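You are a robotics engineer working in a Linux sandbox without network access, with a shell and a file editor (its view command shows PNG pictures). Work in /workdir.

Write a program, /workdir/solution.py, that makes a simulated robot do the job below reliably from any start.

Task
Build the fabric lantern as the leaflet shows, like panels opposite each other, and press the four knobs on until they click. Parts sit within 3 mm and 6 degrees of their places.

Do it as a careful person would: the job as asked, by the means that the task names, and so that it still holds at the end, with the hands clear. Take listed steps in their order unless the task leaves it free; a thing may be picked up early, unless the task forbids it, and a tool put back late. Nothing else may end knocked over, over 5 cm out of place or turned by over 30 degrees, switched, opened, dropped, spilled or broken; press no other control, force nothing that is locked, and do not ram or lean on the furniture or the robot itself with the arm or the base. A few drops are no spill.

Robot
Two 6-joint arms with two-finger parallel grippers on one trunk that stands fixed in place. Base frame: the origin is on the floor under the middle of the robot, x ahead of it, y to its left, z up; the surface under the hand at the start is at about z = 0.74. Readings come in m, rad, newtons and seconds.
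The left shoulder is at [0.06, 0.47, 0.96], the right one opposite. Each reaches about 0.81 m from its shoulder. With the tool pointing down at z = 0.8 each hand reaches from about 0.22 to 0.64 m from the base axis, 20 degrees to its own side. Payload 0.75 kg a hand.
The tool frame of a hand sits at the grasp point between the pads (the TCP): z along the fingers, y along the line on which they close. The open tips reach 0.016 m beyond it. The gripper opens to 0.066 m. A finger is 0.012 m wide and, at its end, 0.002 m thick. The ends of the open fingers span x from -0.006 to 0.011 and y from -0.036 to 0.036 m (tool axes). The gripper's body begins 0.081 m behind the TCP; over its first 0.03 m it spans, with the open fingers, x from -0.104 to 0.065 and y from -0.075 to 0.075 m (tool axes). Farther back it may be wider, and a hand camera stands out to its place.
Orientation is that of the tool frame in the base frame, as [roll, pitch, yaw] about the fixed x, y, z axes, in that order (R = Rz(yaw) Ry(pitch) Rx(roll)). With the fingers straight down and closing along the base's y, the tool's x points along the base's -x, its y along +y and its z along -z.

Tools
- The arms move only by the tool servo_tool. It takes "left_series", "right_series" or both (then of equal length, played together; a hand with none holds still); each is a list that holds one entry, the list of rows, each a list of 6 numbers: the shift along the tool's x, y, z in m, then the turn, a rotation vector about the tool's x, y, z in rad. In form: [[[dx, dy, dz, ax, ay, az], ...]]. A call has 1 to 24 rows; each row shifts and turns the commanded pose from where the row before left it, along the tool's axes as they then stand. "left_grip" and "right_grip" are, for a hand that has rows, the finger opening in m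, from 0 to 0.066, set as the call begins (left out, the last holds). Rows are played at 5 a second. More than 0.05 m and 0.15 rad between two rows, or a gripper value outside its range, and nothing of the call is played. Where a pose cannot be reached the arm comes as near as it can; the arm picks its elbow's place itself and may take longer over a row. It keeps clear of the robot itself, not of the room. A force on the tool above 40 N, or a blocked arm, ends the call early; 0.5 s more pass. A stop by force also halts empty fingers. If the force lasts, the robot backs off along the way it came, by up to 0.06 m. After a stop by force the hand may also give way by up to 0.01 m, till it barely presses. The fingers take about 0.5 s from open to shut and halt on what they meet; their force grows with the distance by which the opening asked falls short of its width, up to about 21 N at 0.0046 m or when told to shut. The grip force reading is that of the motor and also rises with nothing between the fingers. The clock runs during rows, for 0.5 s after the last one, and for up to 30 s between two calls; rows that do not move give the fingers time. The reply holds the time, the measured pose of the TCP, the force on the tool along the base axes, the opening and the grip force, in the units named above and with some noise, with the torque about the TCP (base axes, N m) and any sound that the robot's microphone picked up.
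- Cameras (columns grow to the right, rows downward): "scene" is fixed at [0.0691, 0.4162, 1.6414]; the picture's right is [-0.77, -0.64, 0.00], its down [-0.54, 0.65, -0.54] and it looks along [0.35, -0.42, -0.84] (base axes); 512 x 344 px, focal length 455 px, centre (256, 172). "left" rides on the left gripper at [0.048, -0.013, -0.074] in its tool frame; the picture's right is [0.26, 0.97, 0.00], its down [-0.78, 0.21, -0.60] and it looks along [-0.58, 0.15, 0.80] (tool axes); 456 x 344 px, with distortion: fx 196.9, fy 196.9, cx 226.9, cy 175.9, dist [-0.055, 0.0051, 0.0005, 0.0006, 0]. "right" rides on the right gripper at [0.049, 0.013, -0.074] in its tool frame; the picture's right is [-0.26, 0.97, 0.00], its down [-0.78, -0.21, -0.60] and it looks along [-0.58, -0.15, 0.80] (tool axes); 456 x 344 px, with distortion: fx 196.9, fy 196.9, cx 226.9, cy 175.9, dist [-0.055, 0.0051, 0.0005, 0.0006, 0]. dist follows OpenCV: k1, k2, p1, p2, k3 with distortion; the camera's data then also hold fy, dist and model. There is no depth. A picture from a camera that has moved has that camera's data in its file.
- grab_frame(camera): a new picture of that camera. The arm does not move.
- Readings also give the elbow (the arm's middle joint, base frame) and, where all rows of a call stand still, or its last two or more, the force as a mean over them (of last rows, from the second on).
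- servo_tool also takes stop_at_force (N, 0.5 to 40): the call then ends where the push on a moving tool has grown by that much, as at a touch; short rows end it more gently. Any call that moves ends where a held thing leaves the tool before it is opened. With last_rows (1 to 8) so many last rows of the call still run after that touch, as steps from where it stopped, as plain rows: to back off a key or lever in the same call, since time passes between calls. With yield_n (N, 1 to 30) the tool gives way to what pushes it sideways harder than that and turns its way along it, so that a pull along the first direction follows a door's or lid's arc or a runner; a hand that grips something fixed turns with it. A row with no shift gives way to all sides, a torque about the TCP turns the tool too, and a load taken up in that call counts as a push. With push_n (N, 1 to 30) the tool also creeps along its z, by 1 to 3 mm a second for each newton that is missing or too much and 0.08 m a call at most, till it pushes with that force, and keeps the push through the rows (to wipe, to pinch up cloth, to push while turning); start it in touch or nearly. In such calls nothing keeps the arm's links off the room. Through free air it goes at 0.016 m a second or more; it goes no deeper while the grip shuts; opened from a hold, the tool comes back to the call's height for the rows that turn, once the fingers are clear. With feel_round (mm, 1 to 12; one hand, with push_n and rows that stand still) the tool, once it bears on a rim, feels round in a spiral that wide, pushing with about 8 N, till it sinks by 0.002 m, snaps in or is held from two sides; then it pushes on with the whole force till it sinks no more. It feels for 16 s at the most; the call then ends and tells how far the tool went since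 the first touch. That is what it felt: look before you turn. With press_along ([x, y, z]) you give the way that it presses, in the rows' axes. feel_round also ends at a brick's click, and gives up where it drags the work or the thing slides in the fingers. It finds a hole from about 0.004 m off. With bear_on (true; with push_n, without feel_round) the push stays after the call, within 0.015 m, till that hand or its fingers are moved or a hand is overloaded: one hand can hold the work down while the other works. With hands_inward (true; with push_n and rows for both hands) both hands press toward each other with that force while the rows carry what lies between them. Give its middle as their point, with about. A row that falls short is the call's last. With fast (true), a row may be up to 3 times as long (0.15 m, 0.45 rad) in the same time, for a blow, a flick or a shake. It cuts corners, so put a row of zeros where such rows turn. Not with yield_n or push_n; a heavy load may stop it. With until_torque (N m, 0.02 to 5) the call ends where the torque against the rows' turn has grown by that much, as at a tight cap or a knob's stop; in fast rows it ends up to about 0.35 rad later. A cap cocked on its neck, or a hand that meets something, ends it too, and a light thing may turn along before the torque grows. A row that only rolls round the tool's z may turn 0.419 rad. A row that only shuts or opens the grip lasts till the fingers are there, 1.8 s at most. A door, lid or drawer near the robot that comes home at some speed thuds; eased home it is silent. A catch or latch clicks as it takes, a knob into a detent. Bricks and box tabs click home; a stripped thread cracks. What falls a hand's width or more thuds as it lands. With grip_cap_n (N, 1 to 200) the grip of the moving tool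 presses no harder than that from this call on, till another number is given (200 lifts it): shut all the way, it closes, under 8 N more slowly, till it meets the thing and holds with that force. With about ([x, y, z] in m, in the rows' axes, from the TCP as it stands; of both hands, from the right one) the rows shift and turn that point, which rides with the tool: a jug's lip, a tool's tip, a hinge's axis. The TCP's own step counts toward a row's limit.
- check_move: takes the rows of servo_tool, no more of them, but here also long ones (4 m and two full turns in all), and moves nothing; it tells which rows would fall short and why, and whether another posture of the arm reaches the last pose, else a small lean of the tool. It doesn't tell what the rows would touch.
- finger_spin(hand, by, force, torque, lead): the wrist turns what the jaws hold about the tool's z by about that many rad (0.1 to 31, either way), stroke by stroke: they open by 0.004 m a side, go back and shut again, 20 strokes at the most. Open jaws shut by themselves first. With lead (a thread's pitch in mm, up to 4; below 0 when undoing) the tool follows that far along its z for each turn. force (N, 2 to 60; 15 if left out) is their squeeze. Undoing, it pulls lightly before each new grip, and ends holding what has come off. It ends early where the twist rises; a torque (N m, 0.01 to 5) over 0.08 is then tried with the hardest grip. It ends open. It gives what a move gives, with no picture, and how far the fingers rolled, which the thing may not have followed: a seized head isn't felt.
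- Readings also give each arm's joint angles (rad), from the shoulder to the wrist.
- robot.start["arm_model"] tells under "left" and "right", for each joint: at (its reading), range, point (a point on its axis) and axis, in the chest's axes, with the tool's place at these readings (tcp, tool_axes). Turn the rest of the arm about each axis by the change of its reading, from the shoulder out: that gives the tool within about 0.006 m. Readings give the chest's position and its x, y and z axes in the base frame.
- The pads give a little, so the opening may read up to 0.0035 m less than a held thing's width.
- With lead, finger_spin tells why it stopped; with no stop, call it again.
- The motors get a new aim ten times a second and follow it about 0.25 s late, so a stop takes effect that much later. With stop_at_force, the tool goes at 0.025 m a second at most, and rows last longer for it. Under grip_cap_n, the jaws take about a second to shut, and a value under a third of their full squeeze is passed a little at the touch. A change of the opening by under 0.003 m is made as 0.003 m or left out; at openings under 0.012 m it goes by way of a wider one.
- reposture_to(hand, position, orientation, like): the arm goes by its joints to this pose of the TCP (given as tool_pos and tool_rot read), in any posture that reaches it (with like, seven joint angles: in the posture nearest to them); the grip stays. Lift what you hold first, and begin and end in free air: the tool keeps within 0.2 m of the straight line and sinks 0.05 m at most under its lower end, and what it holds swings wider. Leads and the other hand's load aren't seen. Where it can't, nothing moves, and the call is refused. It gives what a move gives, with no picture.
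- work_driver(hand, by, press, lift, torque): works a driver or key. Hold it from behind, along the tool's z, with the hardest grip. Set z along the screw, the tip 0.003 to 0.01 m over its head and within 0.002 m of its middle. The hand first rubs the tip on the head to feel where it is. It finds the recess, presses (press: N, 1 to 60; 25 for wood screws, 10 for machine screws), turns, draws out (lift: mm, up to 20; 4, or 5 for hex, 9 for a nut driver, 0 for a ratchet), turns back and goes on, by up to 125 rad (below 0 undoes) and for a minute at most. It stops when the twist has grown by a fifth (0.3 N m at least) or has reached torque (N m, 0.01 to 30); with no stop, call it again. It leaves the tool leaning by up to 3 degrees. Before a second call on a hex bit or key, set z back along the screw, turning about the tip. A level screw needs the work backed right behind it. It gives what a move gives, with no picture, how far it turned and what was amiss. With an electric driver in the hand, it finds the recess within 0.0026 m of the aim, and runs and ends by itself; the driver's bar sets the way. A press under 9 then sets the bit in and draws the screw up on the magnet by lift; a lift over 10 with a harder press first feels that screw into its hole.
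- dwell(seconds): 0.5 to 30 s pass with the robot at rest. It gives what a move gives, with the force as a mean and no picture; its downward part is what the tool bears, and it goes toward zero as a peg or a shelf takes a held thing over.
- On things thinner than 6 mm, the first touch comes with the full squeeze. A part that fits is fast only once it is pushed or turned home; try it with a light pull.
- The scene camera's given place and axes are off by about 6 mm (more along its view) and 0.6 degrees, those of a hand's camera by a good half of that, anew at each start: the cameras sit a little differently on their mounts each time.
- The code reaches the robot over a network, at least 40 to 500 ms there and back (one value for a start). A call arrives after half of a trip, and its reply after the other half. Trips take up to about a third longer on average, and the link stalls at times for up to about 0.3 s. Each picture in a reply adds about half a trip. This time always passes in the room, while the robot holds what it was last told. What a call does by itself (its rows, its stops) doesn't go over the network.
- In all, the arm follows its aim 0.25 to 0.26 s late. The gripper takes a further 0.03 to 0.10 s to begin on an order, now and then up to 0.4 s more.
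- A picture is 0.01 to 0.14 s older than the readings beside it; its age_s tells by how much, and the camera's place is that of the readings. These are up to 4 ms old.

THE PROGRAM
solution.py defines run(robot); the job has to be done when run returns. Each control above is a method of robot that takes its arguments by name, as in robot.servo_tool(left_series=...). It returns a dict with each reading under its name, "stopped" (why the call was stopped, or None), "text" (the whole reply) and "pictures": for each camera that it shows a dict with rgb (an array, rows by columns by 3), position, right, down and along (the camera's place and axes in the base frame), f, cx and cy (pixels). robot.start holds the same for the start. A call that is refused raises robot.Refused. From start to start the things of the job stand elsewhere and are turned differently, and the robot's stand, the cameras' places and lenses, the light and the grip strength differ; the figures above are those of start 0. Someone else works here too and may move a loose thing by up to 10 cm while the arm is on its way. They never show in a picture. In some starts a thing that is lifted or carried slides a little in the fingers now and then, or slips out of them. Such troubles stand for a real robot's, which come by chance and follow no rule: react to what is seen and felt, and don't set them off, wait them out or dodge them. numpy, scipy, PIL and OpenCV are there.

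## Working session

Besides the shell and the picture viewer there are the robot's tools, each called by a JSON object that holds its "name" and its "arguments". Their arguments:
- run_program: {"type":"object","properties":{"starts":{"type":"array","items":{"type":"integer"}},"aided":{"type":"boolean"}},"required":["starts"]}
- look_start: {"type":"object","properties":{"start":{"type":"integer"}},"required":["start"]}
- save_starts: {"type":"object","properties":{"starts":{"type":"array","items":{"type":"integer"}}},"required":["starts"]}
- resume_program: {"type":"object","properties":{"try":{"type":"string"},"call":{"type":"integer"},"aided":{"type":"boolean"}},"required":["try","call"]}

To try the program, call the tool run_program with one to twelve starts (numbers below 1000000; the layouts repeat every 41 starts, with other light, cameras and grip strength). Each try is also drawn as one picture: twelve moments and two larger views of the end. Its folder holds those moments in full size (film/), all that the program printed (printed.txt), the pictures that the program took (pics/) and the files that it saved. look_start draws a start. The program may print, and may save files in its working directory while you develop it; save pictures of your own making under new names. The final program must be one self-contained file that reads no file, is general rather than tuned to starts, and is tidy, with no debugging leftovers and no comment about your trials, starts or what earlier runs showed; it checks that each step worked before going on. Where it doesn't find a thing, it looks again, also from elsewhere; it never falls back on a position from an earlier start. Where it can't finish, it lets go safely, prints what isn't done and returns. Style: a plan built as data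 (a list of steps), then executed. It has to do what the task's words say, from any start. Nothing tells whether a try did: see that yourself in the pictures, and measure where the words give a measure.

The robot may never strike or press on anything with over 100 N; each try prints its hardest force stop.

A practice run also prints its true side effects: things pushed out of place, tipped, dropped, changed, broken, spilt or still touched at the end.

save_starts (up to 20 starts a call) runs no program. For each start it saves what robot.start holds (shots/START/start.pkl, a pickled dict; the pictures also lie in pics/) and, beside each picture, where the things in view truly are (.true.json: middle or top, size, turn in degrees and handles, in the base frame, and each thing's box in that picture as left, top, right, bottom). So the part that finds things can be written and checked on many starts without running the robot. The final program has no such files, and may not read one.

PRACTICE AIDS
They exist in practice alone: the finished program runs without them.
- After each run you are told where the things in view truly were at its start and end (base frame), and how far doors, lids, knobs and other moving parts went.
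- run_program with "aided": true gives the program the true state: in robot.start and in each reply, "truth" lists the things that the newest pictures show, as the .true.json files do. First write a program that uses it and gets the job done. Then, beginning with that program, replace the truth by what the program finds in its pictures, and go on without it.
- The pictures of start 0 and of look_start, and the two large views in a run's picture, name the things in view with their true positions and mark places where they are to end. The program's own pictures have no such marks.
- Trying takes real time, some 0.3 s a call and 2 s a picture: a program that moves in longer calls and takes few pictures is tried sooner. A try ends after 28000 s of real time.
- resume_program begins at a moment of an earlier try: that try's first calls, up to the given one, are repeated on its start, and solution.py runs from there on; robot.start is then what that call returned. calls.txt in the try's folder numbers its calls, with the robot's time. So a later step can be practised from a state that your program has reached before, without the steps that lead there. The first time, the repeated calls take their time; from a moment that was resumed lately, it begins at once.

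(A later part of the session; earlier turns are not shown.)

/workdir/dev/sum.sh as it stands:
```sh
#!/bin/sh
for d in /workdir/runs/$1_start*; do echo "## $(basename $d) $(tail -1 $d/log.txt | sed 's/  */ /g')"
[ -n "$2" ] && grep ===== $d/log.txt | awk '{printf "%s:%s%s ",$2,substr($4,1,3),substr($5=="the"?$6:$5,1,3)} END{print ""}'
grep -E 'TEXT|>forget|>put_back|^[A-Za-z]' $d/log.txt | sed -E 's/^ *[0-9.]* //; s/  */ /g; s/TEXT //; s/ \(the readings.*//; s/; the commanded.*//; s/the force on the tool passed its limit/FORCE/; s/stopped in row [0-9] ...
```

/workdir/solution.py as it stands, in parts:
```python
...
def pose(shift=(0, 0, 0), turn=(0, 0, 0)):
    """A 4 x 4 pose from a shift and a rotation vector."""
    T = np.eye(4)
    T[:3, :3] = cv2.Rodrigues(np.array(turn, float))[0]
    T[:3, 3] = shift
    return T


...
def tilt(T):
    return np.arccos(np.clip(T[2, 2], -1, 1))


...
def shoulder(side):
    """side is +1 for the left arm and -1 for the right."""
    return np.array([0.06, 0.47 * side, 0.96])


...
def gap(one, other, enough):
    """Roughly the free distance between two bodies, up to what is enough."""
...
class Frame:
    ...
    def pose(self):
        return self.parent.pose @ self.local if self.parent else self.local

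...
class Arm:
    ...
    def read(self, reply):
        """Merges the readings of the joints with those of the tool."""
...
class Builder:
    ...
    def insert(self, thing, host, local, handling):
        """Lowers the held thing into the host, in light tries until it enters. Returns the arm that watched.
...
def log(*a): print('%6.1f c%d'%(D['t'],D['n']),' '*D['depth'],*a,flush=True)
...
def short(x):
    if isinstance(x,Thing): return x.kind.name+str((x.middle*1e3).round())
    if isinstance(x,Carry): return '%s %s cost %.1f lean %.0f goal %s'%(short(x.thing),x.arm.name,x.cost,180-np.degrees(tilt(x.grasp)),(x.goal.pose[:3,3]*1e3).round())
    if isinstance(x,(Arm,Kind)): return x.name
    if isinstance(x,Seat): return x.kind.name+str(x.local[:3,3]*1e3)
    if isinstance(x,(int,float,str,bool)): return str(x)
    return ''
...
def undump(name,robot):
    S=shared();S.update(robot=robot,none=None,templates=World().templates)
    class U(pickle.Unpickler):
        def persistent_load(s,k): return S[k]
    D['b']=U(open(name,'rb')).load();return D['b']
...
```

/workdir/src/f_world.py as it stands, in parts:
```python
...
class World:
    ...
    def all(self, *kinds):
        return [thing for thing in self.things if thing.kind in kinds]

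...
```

{"name": "run_program", "arguments": {"starts": [25,26,27,28,29,30], "aided": true}}

```text
start 25: the program ran to its end; ended at 971 s after 469 calls; force stops 0; side effects: none; picture: runs/029_start25/film.png
truly, at the start (base frame, m): lantern base middle [0.43, -0.02, 0.752], turned -90.0 degrees; brass candle cup middle [0.261, 0.067, 0.75], turned 108.0 degrees; battery candle middle [0.297, -0.271, 0.769], turned -111.0 degrees; grooved post middle [0.488, 0.275, 0.835], turned -156.0 degrees; red lantern panel middle [0.449, -0.182, 0.815], turned 8.0 degrees; grooved post middle [0.509, 0.227, 0.835], turned 114.0 degrees; cream lantern panel middle [0.454, -0.223, 0.815], turned 8.0 degrees; grooved post middle [0.53, 0.18, 0.835], turned 114.0 degrees; red lantern panel middle [0.461, -0.271, 0.815], turned 8.0 degrees; grooved post middle [0.55, 0.132, 0.835], turned -156.0 degrees; cream lantern panel middle [0.468, -0.324, 0.815], turned 8.0 degrees; lantern top frame middle [0.349, 0.277, 0.768], turned 107.0 degrees; red knob middle [0.283, -0.093, 0.749], turned 33.0 degrees; red knob middle [0.231, -0.117, 0.749], turned 90.0 degrees; red knob middle [0.549, 0.025, 0.749], turned 76.0 degrees; red knob middle [0.302, -0.003, 0.749], turned -139.0 degrees
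truly, at the end (base frame, m): lantern base middle [0.29, -0.071, 0.752], turned -69.0 degrees; brass candle cup middle [0.29, -0.07, 0.767], turned 165.0 degrees; battery candle middle [0.29, -0.07, 0.79], turned 125.0 degrees; grooved post middle [0.226, -0.042, 0.835], turned -69.0 degrees; red lantern panel middle [0.449, -0.182, 0.815], turned 8.0 degrees; grooved post middle [0.261, -0.135, 0.835], turned 21.0 degrees; cream lantern panel middle [0.454, -0.223, 0.815], turned 8.0 degrees; grooved post middle [0.549, 0.052, 0.749], turned 98.0 degrees; red lantern panel middle [0.461, -0.271, 0.815], turned 8.0 degrees; grooved post middle [0.355, -0.1, 0.835], turned 110.0 degrees; cream lantern panel middle [0.468, -0.324, 0.815], turned 8.0 degrees; lantern top frame middle [0.349, 0.277, 0.768], turned 107.0 degrees; red knob middle [0.262, -0.136, 0.924], turned -101.0 degrees; red knob middle [0.292, -0.287, 0.749], turned 148.0 degrees; red knob middle [0.355, -0.099, 0.924], turned 74.0 degrees; red knob middle [0.399, -0.399, 0.749], turned 167.0 degrees

start 26: the program ran to its end; ended at 869 s after 452 calls; force stops 0; side effects: none; picture: runs/029_start26/film.png
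truly, at the start (base frame, m): lantern base middle [0.396, 0.037, 0.752], turned -175.0 degrees; brass candle cup middle [0.387, -0.508, 0.75], turned 109.0 degrees; battery candle middle [0.567, -0.08, 0.769], turned 66.0 degrees; grooved post middle [0.632, 0.191, 0.835], turned 177.0 degrees; red lantern panel middle [0.404, -0.178, 0.815], turned -1.0 degrees; grooved post middle [0.629, 0.139, 0.835], turned 87.0 degrees; cream lantern panel middle [0.403, -0.22, 0.815], turned -1.0 degrees; grooved post middle [0.626, 0.087, 0.835], turned 87.0 degrees; red lantern panel middle [0.402, -0.268, 0.815], turned -1.0 degrees; grooved post middle [0.623, 0.035, 0.835], turned 177.0 degrees; cream lantern panel middle [0.401, -0.322, 0.815], turned -1.0 degrees; lantern top frame middle [0.43, 0.304, 0.768], turned -36.0 degrees; red knob middle [0.544, 0.128, 0.749], turned -92.0 degrees; red knob middle [0.564, -0.134, 0.749], turned -52.0 degrees; red knob middle [0.372, 0.147, 0.749], turned 156.0 degrees; red knob middle [0.424, -0.079, 0.749], turned 136.0 degrees
truly, at the end (base frame, m): lantern base middle [0.343, -0.036, 0.752], turned -149.0 degrees; brass candle cup middle [0.343, -0.035, 0.767], turned -177.0 degrees; battery candle middle [0.413, -0.094, 0.758], turned 121.0 degrees; grooved post middle [0.412, -0.053, 0.835], turned 120.0 degrees; red lantern panel middle [0.404, -0.178, 0.815], turned -1.0 degrees; grooved post middle [0.326, -0.105, 0.835], turned 31.0 degrees; cream lantern panel middle [0.403, -0.22, 0.815], turned -1.0 degrees; grooved post middle [0.516, 0.05, 0.749], turned 148.0 degrees; red lantern panel middle [0.402, -0.268, 0.815], turned -1.0 degrees; grooved post middle [0.361, 0.032, 0.835], turned -150.0 degrees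; cream lantern panel middle [0.401, -0.322, 0.815], turned -1.0 degrees; lantern top frame middle [0.43, 0.304, 0.768], turned -36.0 degrees; red knob middle [0.693, -0.054, 0.749], turned -73.0 degrees; red knob middle [0.569, 0.095, 0.749], turned 17.0 degrees; red knob middle [0.326, -0.105, 0.924], turned -120.0 degrees; red knob middle [0.411, -0.053, 0.924], turned 71.0 degrees

start 27: the program ran to its end; ended at 1179 s after 594 calls; force stops 0; side effects: none; picture: runs/029_start27/film.png
truly, at the start (base frame, m): lantern base middle [0.577, -0.068, 0.752], turned -91.0 degrees; brass candle cup middle [0.354, -0.375, 0.75], turned 93.0 degrees; battery candle middle [0.521, -0.21, 0.769], turned -170.0 degrees; grooved post middle [0.562, 0.241, 0.835], turned 171.0 degrees; red lantern panel middle [0.583, -0.28, 0.815], turned -2.0 degrees; grooved post middle [0.553, 0.19, 0.835], turned 81.0 degrees; cream lantern panel middle [0.581, -0.322, 0.815], turned -2.0 degrees; grooved post middle [0.545, 0.138, 0.835], turned 81.0 degrees; red lantern panel middle [0.579, -0.37, 0.815], turned -2.0 degrees; grooved post middle [0.536, 0.087, 0.835], turned 171.0 degrees; cream lantern panel middle [0.577, -0.424, 0.815], turned -2.0 degrees; lantern top frame middle [0.396, 0.177, 0.768], turned 65.0 degrees; red knob middle [0.384, -0.121, 0.749], turned 76.0 degrees; red knob middle [0.406, 0.013, 0.749], turned 121.0 degrees; red knob middle [0.418, 0.332, 0.749], turned -125.0 degrees; red knob middle [0.43, -0.195, 0.749], turned 83.0 degrees
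truly, at the end (base frame, m): lantern base middle [0.349, -0.078, 0.752], turned -64.0 degrees; brass candle cup middle [0.348, -0.078, 0.767], turned 127.0 degrees; battery candle middle [0.502, -0.116, 0.758], turned 141.0 degrees; grooved post middle [0.282, -0.055, 0.835], turned -64.0 degrees; red lantern panel middle [0.583, -0.28, 0.815], turned -2.0 degrees; grooved post middle [0.325, -0.145, 0.835], turned 24.0 degrees; cream lantern panel middle [0.581, -0.322, 0.815], turned -2.0 degrees; grooved post middle [0.372, -0.011, 0.835], turned -155.0 degrees; red lantern panel middle [0.579, -0.37, 0.815], turned -2.0 degrees; grooved post middle [0.416, -0.101, 0.835], turned 116.0 degrees; cream lantern panel middle [0.577, -0.424, 0.815], turned -2.0 degrees; lantern top frame middle [0.396, 0.177, 0.768], turned 65.0 degrees; red knob middle [0.282, -0.055, 0.924], turned -114.0 degrees; red knob middle [0.372, -0.011, 0.924], turned 123.0 degrees; red knob middle [0.326, -0.145, 0.924], turned 11.0 degrees; red knob middle [0.415, -0.101, 0.924], turned 142.0 degrees

start 28: the program ran to its end; ended at 1026 s after 488 calls; force stops 0; side effects: none; picture: runs/029_start28/film.png
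truly, at the start (base frame, m): lantern base middle [0.414, -0.072, 0.752], turned -111.0 degrees; brass candle cup middle [0.254, -0.099, 0.75], turned -9.0 degrees; grooved post middle [0.512, 0.275, 0.835], turned 174.0 degrees; red lantern panel middle [0.487, -0.29, 0.815], turned -10.0 degrees; grooved post middle [0.506, 0.224, 0.835], turned 84.0 degrees; cream lantern panel middle [0.48, -0.331, 0.815], turned -10.0 degrees; grooved post middle [0.501, 0.172, 0.835], turned 84.0 degrees; red lantern panel middle [0.471, -0.378, 0.815], turned -10.0 degrees; grooved post middle [0.495, 0.12, 0.835], turned 174.0 degrees; cream lantern panel middle [0.462, -0.432, 0.815], turned -10.0 degrees; lantern top frame middle [0.34, 0.2, 0.768], turned -90.0 degrees; red knob middle [0.299, 0.071, 0.749], turned -137.0 degrees; red knob middle [0.259, 0.004, 0.749], turned 165.0 degrees; red knob middle [0.254, 0.315, 0.749], turned 123.0 degrees; red knob middle [0.563, -0.131, 0.749], turned -67.0 degrees; panel block middle [0.475, -0.358, 0.752], turned -100.0 degrees
truly, at the end (base frame, m): lantern base middle [0.283, -0.067, 0.752], turned -158.0 degrees; brass candle cup middle [0.283, -0.067, 0.767], turned 85.0 degrees; battery candle middle [0.284, -0.068, 0.79], turned 136.0 degrees; grooved post middle [0.218, -0.039, 0.835], turned -68.0 degrees; red lantern panel middle [0.487, -0.29, 0.815], turned -10.0 degrees; grooved post middle [0.311, -0.001, 0.835], turned -159.0 degrees; cream lantern panel middle [0.48, -0.331, 0.815], turned -10.0 degrees; grooved post middle [0.256, -0.132, 0.835], turned 22.0 degrees; red lantern panel middle [0.471, -0.378, 0.815], turned -10.0 degrees; grooved post middle [0.348, -0.094, 0.835], turned 112.0 degrees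; cream lantern panel middle [0.462, -0.432, 0.815], turned -10.0 degrees; lantern top frame middle [0.34, 0.2, 0.768], turned -90.0 degrees; red knob middle [0.255, -0.132, 0.924], turned -137.0 degrees; red knob middle [0.311, -0.001, 0.924], turned -145.0 degrees; red knob middle [0.218, -0.039, 0.924], turned 156.0 degrees; red knob middle [0.348, -0.094, 0.924], turned -68.0 degrees

start 29: the program ran to its end; ended at 1147 s after 569 calls; force stops 0; side effects: none; picture: runs/029_start29/film.png
truly, at the start (base frame, m): lantern base middle [0.501, -0.022, 0.752], turned 15.0 degrees; brass candle cup middle [0.35, -0.103, 0.75], turned 93.0 degrees; battery candle middle [0.285, 0.019, 0.769], turned 107.0 degrees; grooved post middle [0.478, 0.268, 0.835], turned -170.0 degrees; red lantern panel middle [0.417, -0.217, 0.815], turned 10.0 degrees; grooved post middle [0.487, 0.217, 0.835], turned 100.0 degrees; cream lantern panel middle [0.424, -0.258, 0.815], turned 10.0 degrees; grooved post middle [0.496, 0.166, 0.835], turned 100.0 degrees; red lantern panel middle [0.432, -0.306, 0.815], turned 10.0 degrees; grooved post middle [0.505, 0.115, 0.835], turned -170.0 degrees; cream lantern panel middle [0.441, -0.359, 0.815], turned 10.0 degrees; lantern top frame middle [0.326, 0.342, 0.768], turned 176.0 degrees; red knob middle [0.292, -0.137, 0.749], turned -91.0 degrees; red knob middle [0.371, 0.032, 0.749], turned 98.0 degrees; red knob middle [0.318, 0.101, 0.749], turned -10.0 degrees; red knob middle [0.233, 0.149, 0.749], turned 10.0 degrees
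truly, at the end (base frame, m): lantern base middle [0.29, -0.074, 0.752], turned 21.0 degrees; brass candle cup middle [0.29, -0.074, 0.767], turned 92.0 degrees; battery candle middle [0.289, -0.073, 0.79], turned 130.0 degrees; grooved post middle [0.225, -0.045, 0.835], turned -68.0 degrees; red lantern panel middle [0.417, -0.217, 0.815], turned 10.0 degrees; grooved post middle [0.319, -0.009, 0.835], turned -159.0 degrees; cream lantern panel middle [0.424, -0.258, 0.815], turned 10.0 degrees; grooved post middle [0.261, -0.138, 0.835], turned 19.0 degrees; red lantern panel middle [0.432, -0.306, 0.815], turned 10.0 degrees; grooved post middle [0.354, -0.103, 0.835], turned 110.0 degrees; cream lantern panel middle [0.441, -0.359, 0.815], turned 10.0 degrees; lantern top frame middle [0.326, 0.342, 0.768], turned 176.0 degrees; red knob middle [0.261, -0.138, 0.924], turned 38.0 degrees; red knob middle [0.503, -0.217, 0.749], turned 116.0 degrees; red knob middle [0.354, -0.102, 0.924], turned 79.0 degrees; red knob middle [0.319, -0.009, 0.924], turned 135.0 degrees

start 30: the program ran to its end; ended at 710 s after 390 calls; force stops 0; side effects: none; picture: runs/029_start30/film.png
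truly, at the start (base frame, m): lantern base middle [0.28, -0.004, 0.752], turned -19.0 degrees; brass candle cup middle [0.233, -0.283, 0.75], turned 128.0 degrees; battery candle middle [0.471, -0.107, 0.769], turned -35.0 degrees; grooved post middle [0.548, 0.249, 0.835], turned 171.0 degrees; red lantern panel middle [0.466, -0.298, 0.815], turned -20.0 degrees; grooved post middle [0.54, 0.198, 0.835], turned 81.0 degrees; cream lantern panel middle [0.452, -0.337, 0.815], turned -20.0 degrees; grooved post middle [0.531, 0.146, 0.835], turned 81.0 degrees; red lantern panel middle [0.436, -0.382, 0.815], turned -20.0 degrees; grooved post middle [0.523, 0.095, 0.835], turned 171.0 degrees; cream lantern panel middle [0.418, -0.433, 0.815], turned -20.0 degrees; lantern top frame middle [0.353, 0.198, 0.768], turned -108.0 degrees; red knob middle [0.401, -0.117, 0.749], turned 141.0 degrees; red knob middle [0.293, -0.125, 0.749], turned -72.0 degrees; red knob middle [0.447, 0.34, 0.749], turned 126.0 degrees; red knob middle [0.531, -0.212, 0.749], turned -81.0 degrees
truly, at the end (base frame, m): lantern base middle [0.287, -0.071, 0.752], turned 23.0 degrees; brass candle cup middle [0.287, -0.071, 0.767], turned 119.0 degrees; battery candle middle [0.616, -0.175, 0.758], turned -28.0 degrees; grooved post middle [0.314, -0.005, 0.835], turned -157.0 degrees; red lantern panel middle [0.466, -0.298, 0.815], turned -20.0 degrees; grooved post middle [0.261, -0.136, 0.835], turned 23.0 degrees; cream lantern panel middle [0.452, -0.337, 0.815], turned -20.0 degrees; grooved post middle [0.435, 0.045, 0.749], turned 106.0 degrees; red lantern panel middle [0.436, -0.382, 0.815], turned -20.0 degrees; grooved post middle [0.353, -0.098, 0.835], turned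 113.0 degrees; cream lantern panel middle [0.418, -0.433, 0.815], turned -20.0 degrees; lantern top frame middle [0.353, 0.198, 0.768], turned -108.0 degrees; red knob middle [0.313, -0.005, 0.924], turned -179.0 degrees; red knob middle [0.353, -0.097, 0.924], turned -72.0 degrees; red knob middle [0.261, -0.137, 0.924], turned -84.0 degrees; red knob middle [0.464, -0.147, 0.749], turned -73.0 degrees
```

```bash
cd /workdir; dev/sum.sh 029 | sed 's/c[0-9]* heard: snap|/S/g; s/c[0-9]* >put_back base[^|]*|//g'
```

```text
## 029_start25  970.6 c469 real 1166 cpu 173
c57 >forget knob[ 234. -119. 749.]|lay the base between the arms: the knob is not where it was|c141 >forget candle[ 299. -141. 840.]|set the candle into the cup: the candle slipped out of the fingers|c200 heard: thud|c200 >forget post[481. 107. 930.]|stand post 1 in its socket: the post slipped out of the fingers|stand post 4 in its socket: there is no way to move the post|Failed stand post 4 in its socket|c325 heard: thud|c325 >forget knob[ 404. -398. 899.]|set knob 1 on its pin: the knob slipped out of the fingers|c333 heard: thud|c333 >forget knob[ 387. -195. 931.]|set knob 1 on its pin: the knob slipped out of the fingers|set knob 2 on its pin: there is no way to move the knob|set knob 3 on its pin: there is no way to move the knob|Failed set knob 3 on its pin|set knob 4 on its pin: there is no way to move the knob|Failed set knob 4 on its pin|The lantern is built.|
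## 029_start26  868.8 c452 real 1008 cpu 154
c42 >forget knob[425. -74. 749.]|lay the base between the arms: the knob is not where it was|c112 >forget candle[476. -47. 853.]|set the candle into the cup: the candle slipped out of the fingers|set the candle into the cup: no candle was found|Failed set the candle into the cup|c251 >forget post[469. -32. 910.]|stand post 1 in its socket: the post slipped out of the fingers|stand post 3 in its socket: there is no way to move the post|Failed stand post 3 in its socket|c403 heard: thud|c403 >forget knob[ 526. -32. 1011.]|set knob 2 on its pin: the knob slipped out of the fingers|c416 heard: thud|c416 >forget knob[ 443. -49. 1005.]|set knob 2 on its pin: the knob slipped out of the fingers|set knob 3 on its pin: there is no way to move the knob|Failed set knob 3 on its pin|set knob 4 on its pin: there is no way to move the knob|Failed set knob 4 on its pin|The lantern is built.|
## 029_start27 1178.6 c594 real 1395 cpu 158
c74 >forget knob[ 431. -190. 749.]|c157 >forget candle[ 473. -146. 830.]|set the candle into the cup: the candle slipped out of the fingers|set the candle into the cup: there is no way to move the candle|Failed set the candle into the cup|c178 heard: thud, thud|c178 >forget post[461. -51. 979.]|stand post 1 in its socket: the post slipped out of the fingers|c280 >forget post[ 271. -240. 749.]|c425 heard: thud|c425 >forget knob[ 416. -211. 845.]|set knob 1 on its pin: the knob slipped out of the fingers|c465 >forget knob[ 415. -292. 826.]|set knob 2 on its pin: the knob slipped out of the fingers|The lantern is built.|
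## 029_start28 1025.9 c488 real 1144 cpu 124
c138 >forget candle[ 352. -302. 846.]|set the candle into the cup: the candle slipped out of the fingers|c198 heard: thud|c198 >forget post[448. 13. 979.]|stand post 1 in its socket: the post slipped out of the fingers|c356 heard: thud|c356 >forget knob[ 447. -118. 901.]|set knob 1 on its pin: the knob slipped out of the fingers|c364 >forget knob[ 369. -223. 860.]|set knob 1 on its pin: the knob slipped out of the fingers|The lantern is built.|
## 029_start29 1147.0 c569 real 1403 cpu 223
c153 heard: thud|c153 >forget candle[ 436. -448. 916.]|set the candle into the cup: the candle slipped out of the fingers|c217 heard: thud|c217 >forget post[457. 179. 939.]|stand post 1 in its socket: the post slipped out of the fingers|c260 left hand out of reach, approached as far as the arm can: row 1 (row 1: the arm can't take that pose from|stand post 4 in its socket: there is no way to move the post|c402 heard: thud|c402 >forget knob[ 477. -223. 942.]|set knob 1 on its pin: the knob slipped out of the fingers|c410 heard: thud|c410 >forget knob[ 285. -257. 900.]|set knob 1 on its pin: the knob slipped out of the fingers|set knob 4 on its pin: there is no way to move the knob|Failed set knob 4 on its pin|The lantern is built.|
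## 029_start30  709.7 c390 real 877 cpu 115
c118 >forget candle[422. -84. 823.]|set the candle into the cup: the candle slipped out of the fingers|set the candle into the cup: there is no way to move the candle|Failed set the candle into the cup|c159 >forget post[363. -58. 909.]|stand post 1 in its socket: the post slipped out of the fingers|c171 >forget candle[473. -49. 758.]|stand post 3 in its socket: there is no way to move the post|Failed stand post 3 in its socket|c295 heard: thud|c295 >forget knob[ 465. -149. 903.]|set knob 1 on its pin: the knob slipped out of the fingers|c304 heard: thud|c304 >forget knob[ 327. -239. 863.]|set knob 1 on its pin: the knob slipped out of the fingers|set knob 4 on its pin: there is no way to move the knob|Failed set knob 4 on its pin|The lantern is built.|
```

```bash
cd /workdir && cat > dev/fall.py <<'EOF'
import sys,glob,re,os
sys.path.insert(0,'/workdir')
from solution import *
import solution as S
def load(run,after):
    L=open('runs/%s/log.txt'%run).read().split('\n')
    i=next(k for k,l in enumerate(L) if 'FAILED' in l and after in l)
    c=next(l for l in L[i:] if '=====' in l).split()[1][1:]
    return undump('runs/%s/ck%s.pkl'%(run,c),None),c
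CASES=[(25,'post 4'),(25,'knob 3'),(26,'candle'),(26,'post 3'),(26,'knob 3'),(27,'candle'),(29,'knob 4'),(30,'candle'),(30,'post 3'),(30,'knob 4')]
if __name__=='__main__':
  for s,w in CASES:
    b,c=load('029_start%d'%s,w)
    for t in b.world.things:
        if t.fallen and not t.seat and t.kind.name in w:
            v=np.array(t.posture_votes);n=v.sum(0) if len(v) else np.zeros(1)
            near=sorted((gap(t.body,o.body,.2),o.kind.name) for o in b.world.things if o is not t)[:2]
            print(s,c,short(t),'tilt %.0f'%np.degrees(tilt(t.pose)),'axis bearing %.0f'%np.degrees(np.arctan2(t.pose[1,2],t.pose[0,2])),len(v),np.sort(n)[::-1][:3],[(round(g*1e3),k) for g,k in near],'reach',[round(norm((t.middle-shoulder(k))[:2]),2) for k in(1,-1)],'out',[round(np.degrees(np.arctan2(*(t.middle-shoulder(k))[1::-1]))) for k in(1,-1)])
EOF
OMP_NUM_THREADS=1 python dev/fall.py; cat dev/tr.py
```

```text
25 316 post[553.  52. 749.] tilt 90 axis bearing 11 3 [173.2 144.2] [(6, 'knob'), (32, 'post rack')] reach [np.float64(0.65), np.float64(0.72)] out [-40, 47]
25 466 knob[ 296. -287.  749.] tilt 180 axis bearing 168 3 [153.5 150.2 143. ] [(102, 'panel rack'), (114, 'cream panel')] reach [np.float64(0.79), np.float64(0.3)] out [-73, 38]
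25 466 knob[ 403. -398.  749.] tilt 180 axis bearing 129 3 [147.7 147.1 140.1] [(28, 'panel rack'), (55, 'cream panel')] reach [np.float64(0.93), np.float64(0.35)] out [-68, 12]
26 323 post[518.  56. 749.] tilt 90 axis bearing 60 3 [179.1 142. ] [(1, 'knob'), (28, 'post rack')] reach [np.float64(0.62), np.float64(0.7)] out [-42, 49]
26 449 knob[570. 101. 749.] tilt 180 axis bearing -18 3 [114.4 105.1 103.3] [(3, 'post'), (17, 'post rack')] reach [np.float64(0.63), np.float64(0.77)] out [-36, 48]
27 169 candle[ 502. -111.  758.] tilt 90 axis bearing 51 3 [185.4 184.8 183.8] [(27, 'base'), (98, 'panel rack')] reach [np.float64(0.73), np.float64(0.57)] out [-53, 39]
29 567 knob[ 506. -216.  749.] tilt 180 axis bearing 180 3 [133.  131.  128.3] [(19, 'panel rack'), (30, 'red panel')] reach [np.float64(0.82), np.float64(0.51)] out [-57, 30]
30 148 candle[473. -49. 758.] tilt 90 axis bearing 47 3 [186.8 185.7 185.6] [(71, 'base'), (77, 'post rack')] reach [np.float64(0.66), np.float64(0.59)] out [-52, 46]
30 248 post[438.  44. 749.] tilt 90 axis bearing 3 3 [174.6 143.5] [(12, 'post rack'), (30, 'base')] reach [np.float64(0.57), np.float64(0.64)] out [-48, 54]
30 388 knob[ 465. -147.  749.] tilt 180 axis bearing -76 3 [138.1 135.6 122.4] [(61, 'base'), (70, 'post')] reach [np.float64(0.74), np.float64(0.52)] out [-57, 39]
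# changes of the true places over a run: tr.py RUN name-part [from to]
import pickle,sys,numpy as np
rec,_=pickle.load(open(f'/workdir/runs/{sys.argv[1]}/rec2.pkl','rb'));seen=[]
a,b=map(int,sys.argv[3:5]) if sys.argv[3:] else (0,1e9);tol=float(sys.argv[5]) if sys.argv[5:] else 8
for n,(name,k,o) in enumerate(rec):
    for t in o.get('truth') or []:
        c=np.array(t['centre'])*1e3
        if a<=n<=b and sys.argv[2] in t['name'] and all(np.linalg.norm(c-s)>tol for s in seen): seen.append(c);print('c%d'%n,*c.astype(int),'t%d'%t['tilt'] if t['tilt'] else '',end='| ')
print()
```

```bash
cd /workdir && cat > dev/fin.py <<'EOF'
# last true poses of things lying on the table
import pickle,sys,glob,numpy as np
for d in sorted(glob.glob(f'/workdir/runs/{sys.argv[1]}_start*')):
    rec,_=pickle.load(open(d+'/rec2.pkl','rb'));seen=[];print('##',d[-11:],end=' ')
    for n,(name,k,o) in enumerate(rec):
        for t in o.get('truth') or []:
            c=np.array(t['centre'])*1e3
            if t['tilt']>40 and c[2]<775 and any(w in t['name'] for w in('knob','candle','post','panel','frame')) and all(np.linalg.norm(c-s)>8 or abs(t['tilt']-u)>20 for s,u in seen): seen.append((c,t['tilt']));print('c%d'%n,t['name'].split()[-1],*c.astype(int),'t%d'%t['tilt'],end='| ')
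    print()
EOF
python dev/fin.py 029
```

```text
## 029_start25 c141 candle 324 -207 759 t124| c142 candle 313 -199 758 t90| c201 post 550 52 749 t90| 
## 029_start26 c112 candle 413 -95 758 t90| c251 post 520 48 753 t90| c403 knob 573 92 751 t155| c404 knob 569 95 749 t180| c416 knob 689 -53 750 t158| c417 knob 693 -54 749 t180| 
## 029_start27 c157 candle 502 -116 758 t90| c178 post 405 40 752 t90| c561 knob 374 -262 758 t71| c563 knob 380 -269 751 t85| 
## 029_start28 c198 post 358 85 749 t90| 
## 029_start29 c153 candle 409 -413 763 t79| c174 candle 432 -487 765 t106| c217 post 361 144 749 t90| c402 knob 503 -217 749 t180| 
## 029_start30 c118 candle 489 -74 758 t90| c139 candle 478 -54 766 t107| c141 candle 471 -47 758 t90| c159 candle 518 -89 758 t90| c159 post 439 25 754 t90| c160 candle 616 -175 758 t90| c160 post 435 45 749 t90| 
```

```bash
cd /workdir && for s in 25 27 28 29 30; do echo $s; python dev/tr.py 029_start$s knob 290 700; done; grep -n -E 'FOUND|RIGDROP' runs/029_start25/log.txt | tail -8; ls runs/029_start25/*.jpg | awk -F/ '{print $3}' | tr '\n' ' ' | cut -c600-1500
```

```text
25
c290 316 -359 749 | c290 292 -287 749 | c290 391 -459 749 | c297 549 25 749 | c323 391 -458 790 | c324 399 -399 899 | c325 399 -399 749 | c331 313 -360 789 | c332 381 -197 930 t3| c333 382 -196 749 | c369 547 42 787 | c370 353 -102 952 t1| c374 354 -99 930 t1| c394 362 -204 786 t1| c395 334 -190 919 t14| c396 261 -135 946 | c400 261 -138 937 t15| c461 263 -137 927 t2| 
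27
c290 394 -266 749 | c290 421 -338 749 | c290 321 -290 749 | c324 418 332 749 | c422 392 -268 791 | c424 416 -216 845 t1| c425 417 -216 749 | c431 321 -291 791 | c432 416 -102 945 | c436 416 -102 932 | c446 415 -101 924 t1| c463 419 -341 790 t1| c464 415 -298 824 t1| c465 415 -298 749 | c474 440 330 785 | c475 448 46 903 t29| c476 325 -148 947 | c481 325 -145 928 t1| c506 409 -299 790 | c509 375 -10 946 | c514 371 -13 925 t1| c515 372 -11 938 t2| c557 435 -216 785 | c558 380 -232 892 t55| c559 368 -265 783 t73| c561 374 -262 758 t71| c563 380 -269 751 t85| c576 405 -255 784 t86| c577 347 -108 1046 t26| c578 281 -56 947 t4| c582 283 -54 935 t1| c587 282 -54 924 t1| 
28
c290 339 -232 749 | c290 515 -182 749 | c290 254 315 749 | c290 563 -131 749 | c353 515 -182 790 | c355 441 -114 899 | c356 441 -114 749 | c362 339 -233 792 | c363 363 -219 859 | c364 364 -219 749 | c373 558 -140 790 t1| c374 348 -92 947 t1| c379 348 -95 934 t1| c385 349 -93 925 t2| c426 363 -220 791 | c427 257 -131 947 | c432 255 -132 935 t1| c436 255 -132 924 t1| c447 445 -119 789 | c448 312 -2 946 | c452 310 -2 933 t1| c457 312 -1 924 t1| c467 265 316 790 | c469 217 -40 944 | c474 216 -39 933 t1| c481 218 -39 924 t1| 
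29
c290 291 -336 749 | c290 542 -461 749 | c290 318 101 749 | c290 233 149 749 | c399 542 -462 793 | c401 474 -223 939 | c402 503 -217 749 t180| c408 290 -337 791 | c409 282 -257 900 t2| c410 283 -257 749 | c416 333 107 788 | c418 351 -106 945 | c423 353 -103 930 t1| c474 281 -258 791 | c476 291 -145 1014 t9| c477 260 -139 947 | c481 261 -137 934 t1| c484 260 -138 926 t1| c528 247 146 788 | c529 301 10 958 t3| c530 317 -12 947 | c535 318 -9 935 t2| c538 317 -8 927 t2| 
30
c290 321 -261 749 | c290 471 -185 749 | c290 447 340 749 | c290 531 -212 749 | c292 531 -212 789 | c294 465 -147 902 | c295 464 -147 749 | c302 322 -263 790 t1| c303 326 -239 862 t1| c304 326 -239 749 | c310 470 -186 792 | c311 353 -99 946 | c315 352 -98 934 | c321 353 -97 924 t1| c340 463 333 789 t1| c343 416 -16 934 t17| c344 261 -138 938 t1| c354 261 -137 929 t1| c374 325 -239 790 | c375 314 -5 945 | c379 314 -5 932 t1| c385 313 -5 924 | 
215: 312.1 c140   RIGDROP candle[ 299. -141.  840.]
223: 316.5 c143    FOUND candle[ 316. -199.  758.] tilt 90
300: 456.4 c199   RIGDROP post[481. 107. 930.]
455: 642.2 c309    FOUND post[553.  53. 749.] tilt 90
490: 676.7 c324   RIGDROP knob[ 404. -399.  899.]
500: 682.9 c328    FOUND knob[ 405. -400.  749.] tilt 0
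506: 693.2 c332   RIGDROP knob[ 385. -196.  930.]
521: 706.9 c339    FOUND knob[ 387. -194.  749.] tilt 0
l.jpg o0167r.jpg o0175l.jpg o0176r.jpg o0180r.jpg o0185r.jpg o0190r.jpg o0194l.jpg o0203l.jpg o0209r.jpg o0210l.jpg o0215r.jpg o0216l.jpg o0219r.jpg o0220l.jpg o0226r.jpg o0227l.jpg o0230l.jpg o0232l.jpg o0239r.jpg o0240l.jpg o0244r.jpg o0245l.jpg o0250r.jpg o0251l.jpg o0259r.jpg o0260l.jpg o0263l.jpg o0269r.jpg o0270l.jpg o0275r.jpg o0276l.jpg o0278r.jpg o0279l.jpg o0283r.jpg o0284l.jpg o0288r.jpg o0289l.jpg o0296r.jpg o0297l.jpg o0299l.jpg o0301r.jpg o0303r.jpg o0305l.jpg o0307l.jpg o0309l.jpg o0311l.jpg o0313l.jpg o0316l.jpg o0319r.jpg o0328r.jpg o0335r.jpg o0337r.jpg o0339r.jpg o0341r.jpg o0343r.jpg o0345r.jpg o0347r.jpg o0349r.jpg o0351r.jpg o0353r.jpg o0355r.jpg o0357r.jpg o0359r.jpg o0361r.jpg o0365l.jpg o0372r.jpg o0373l.jpg o0376r.jpg o0377l.jpg o0382r.jpg o0383l.jpg o0387r.jpg o0389r.jpg o0398l.jpg o0399r.jpg o0404l.jpg o0405r.jpg o0409l.jpg o0410r.jpg o0413l.jpg o0414r.jpg o041
```

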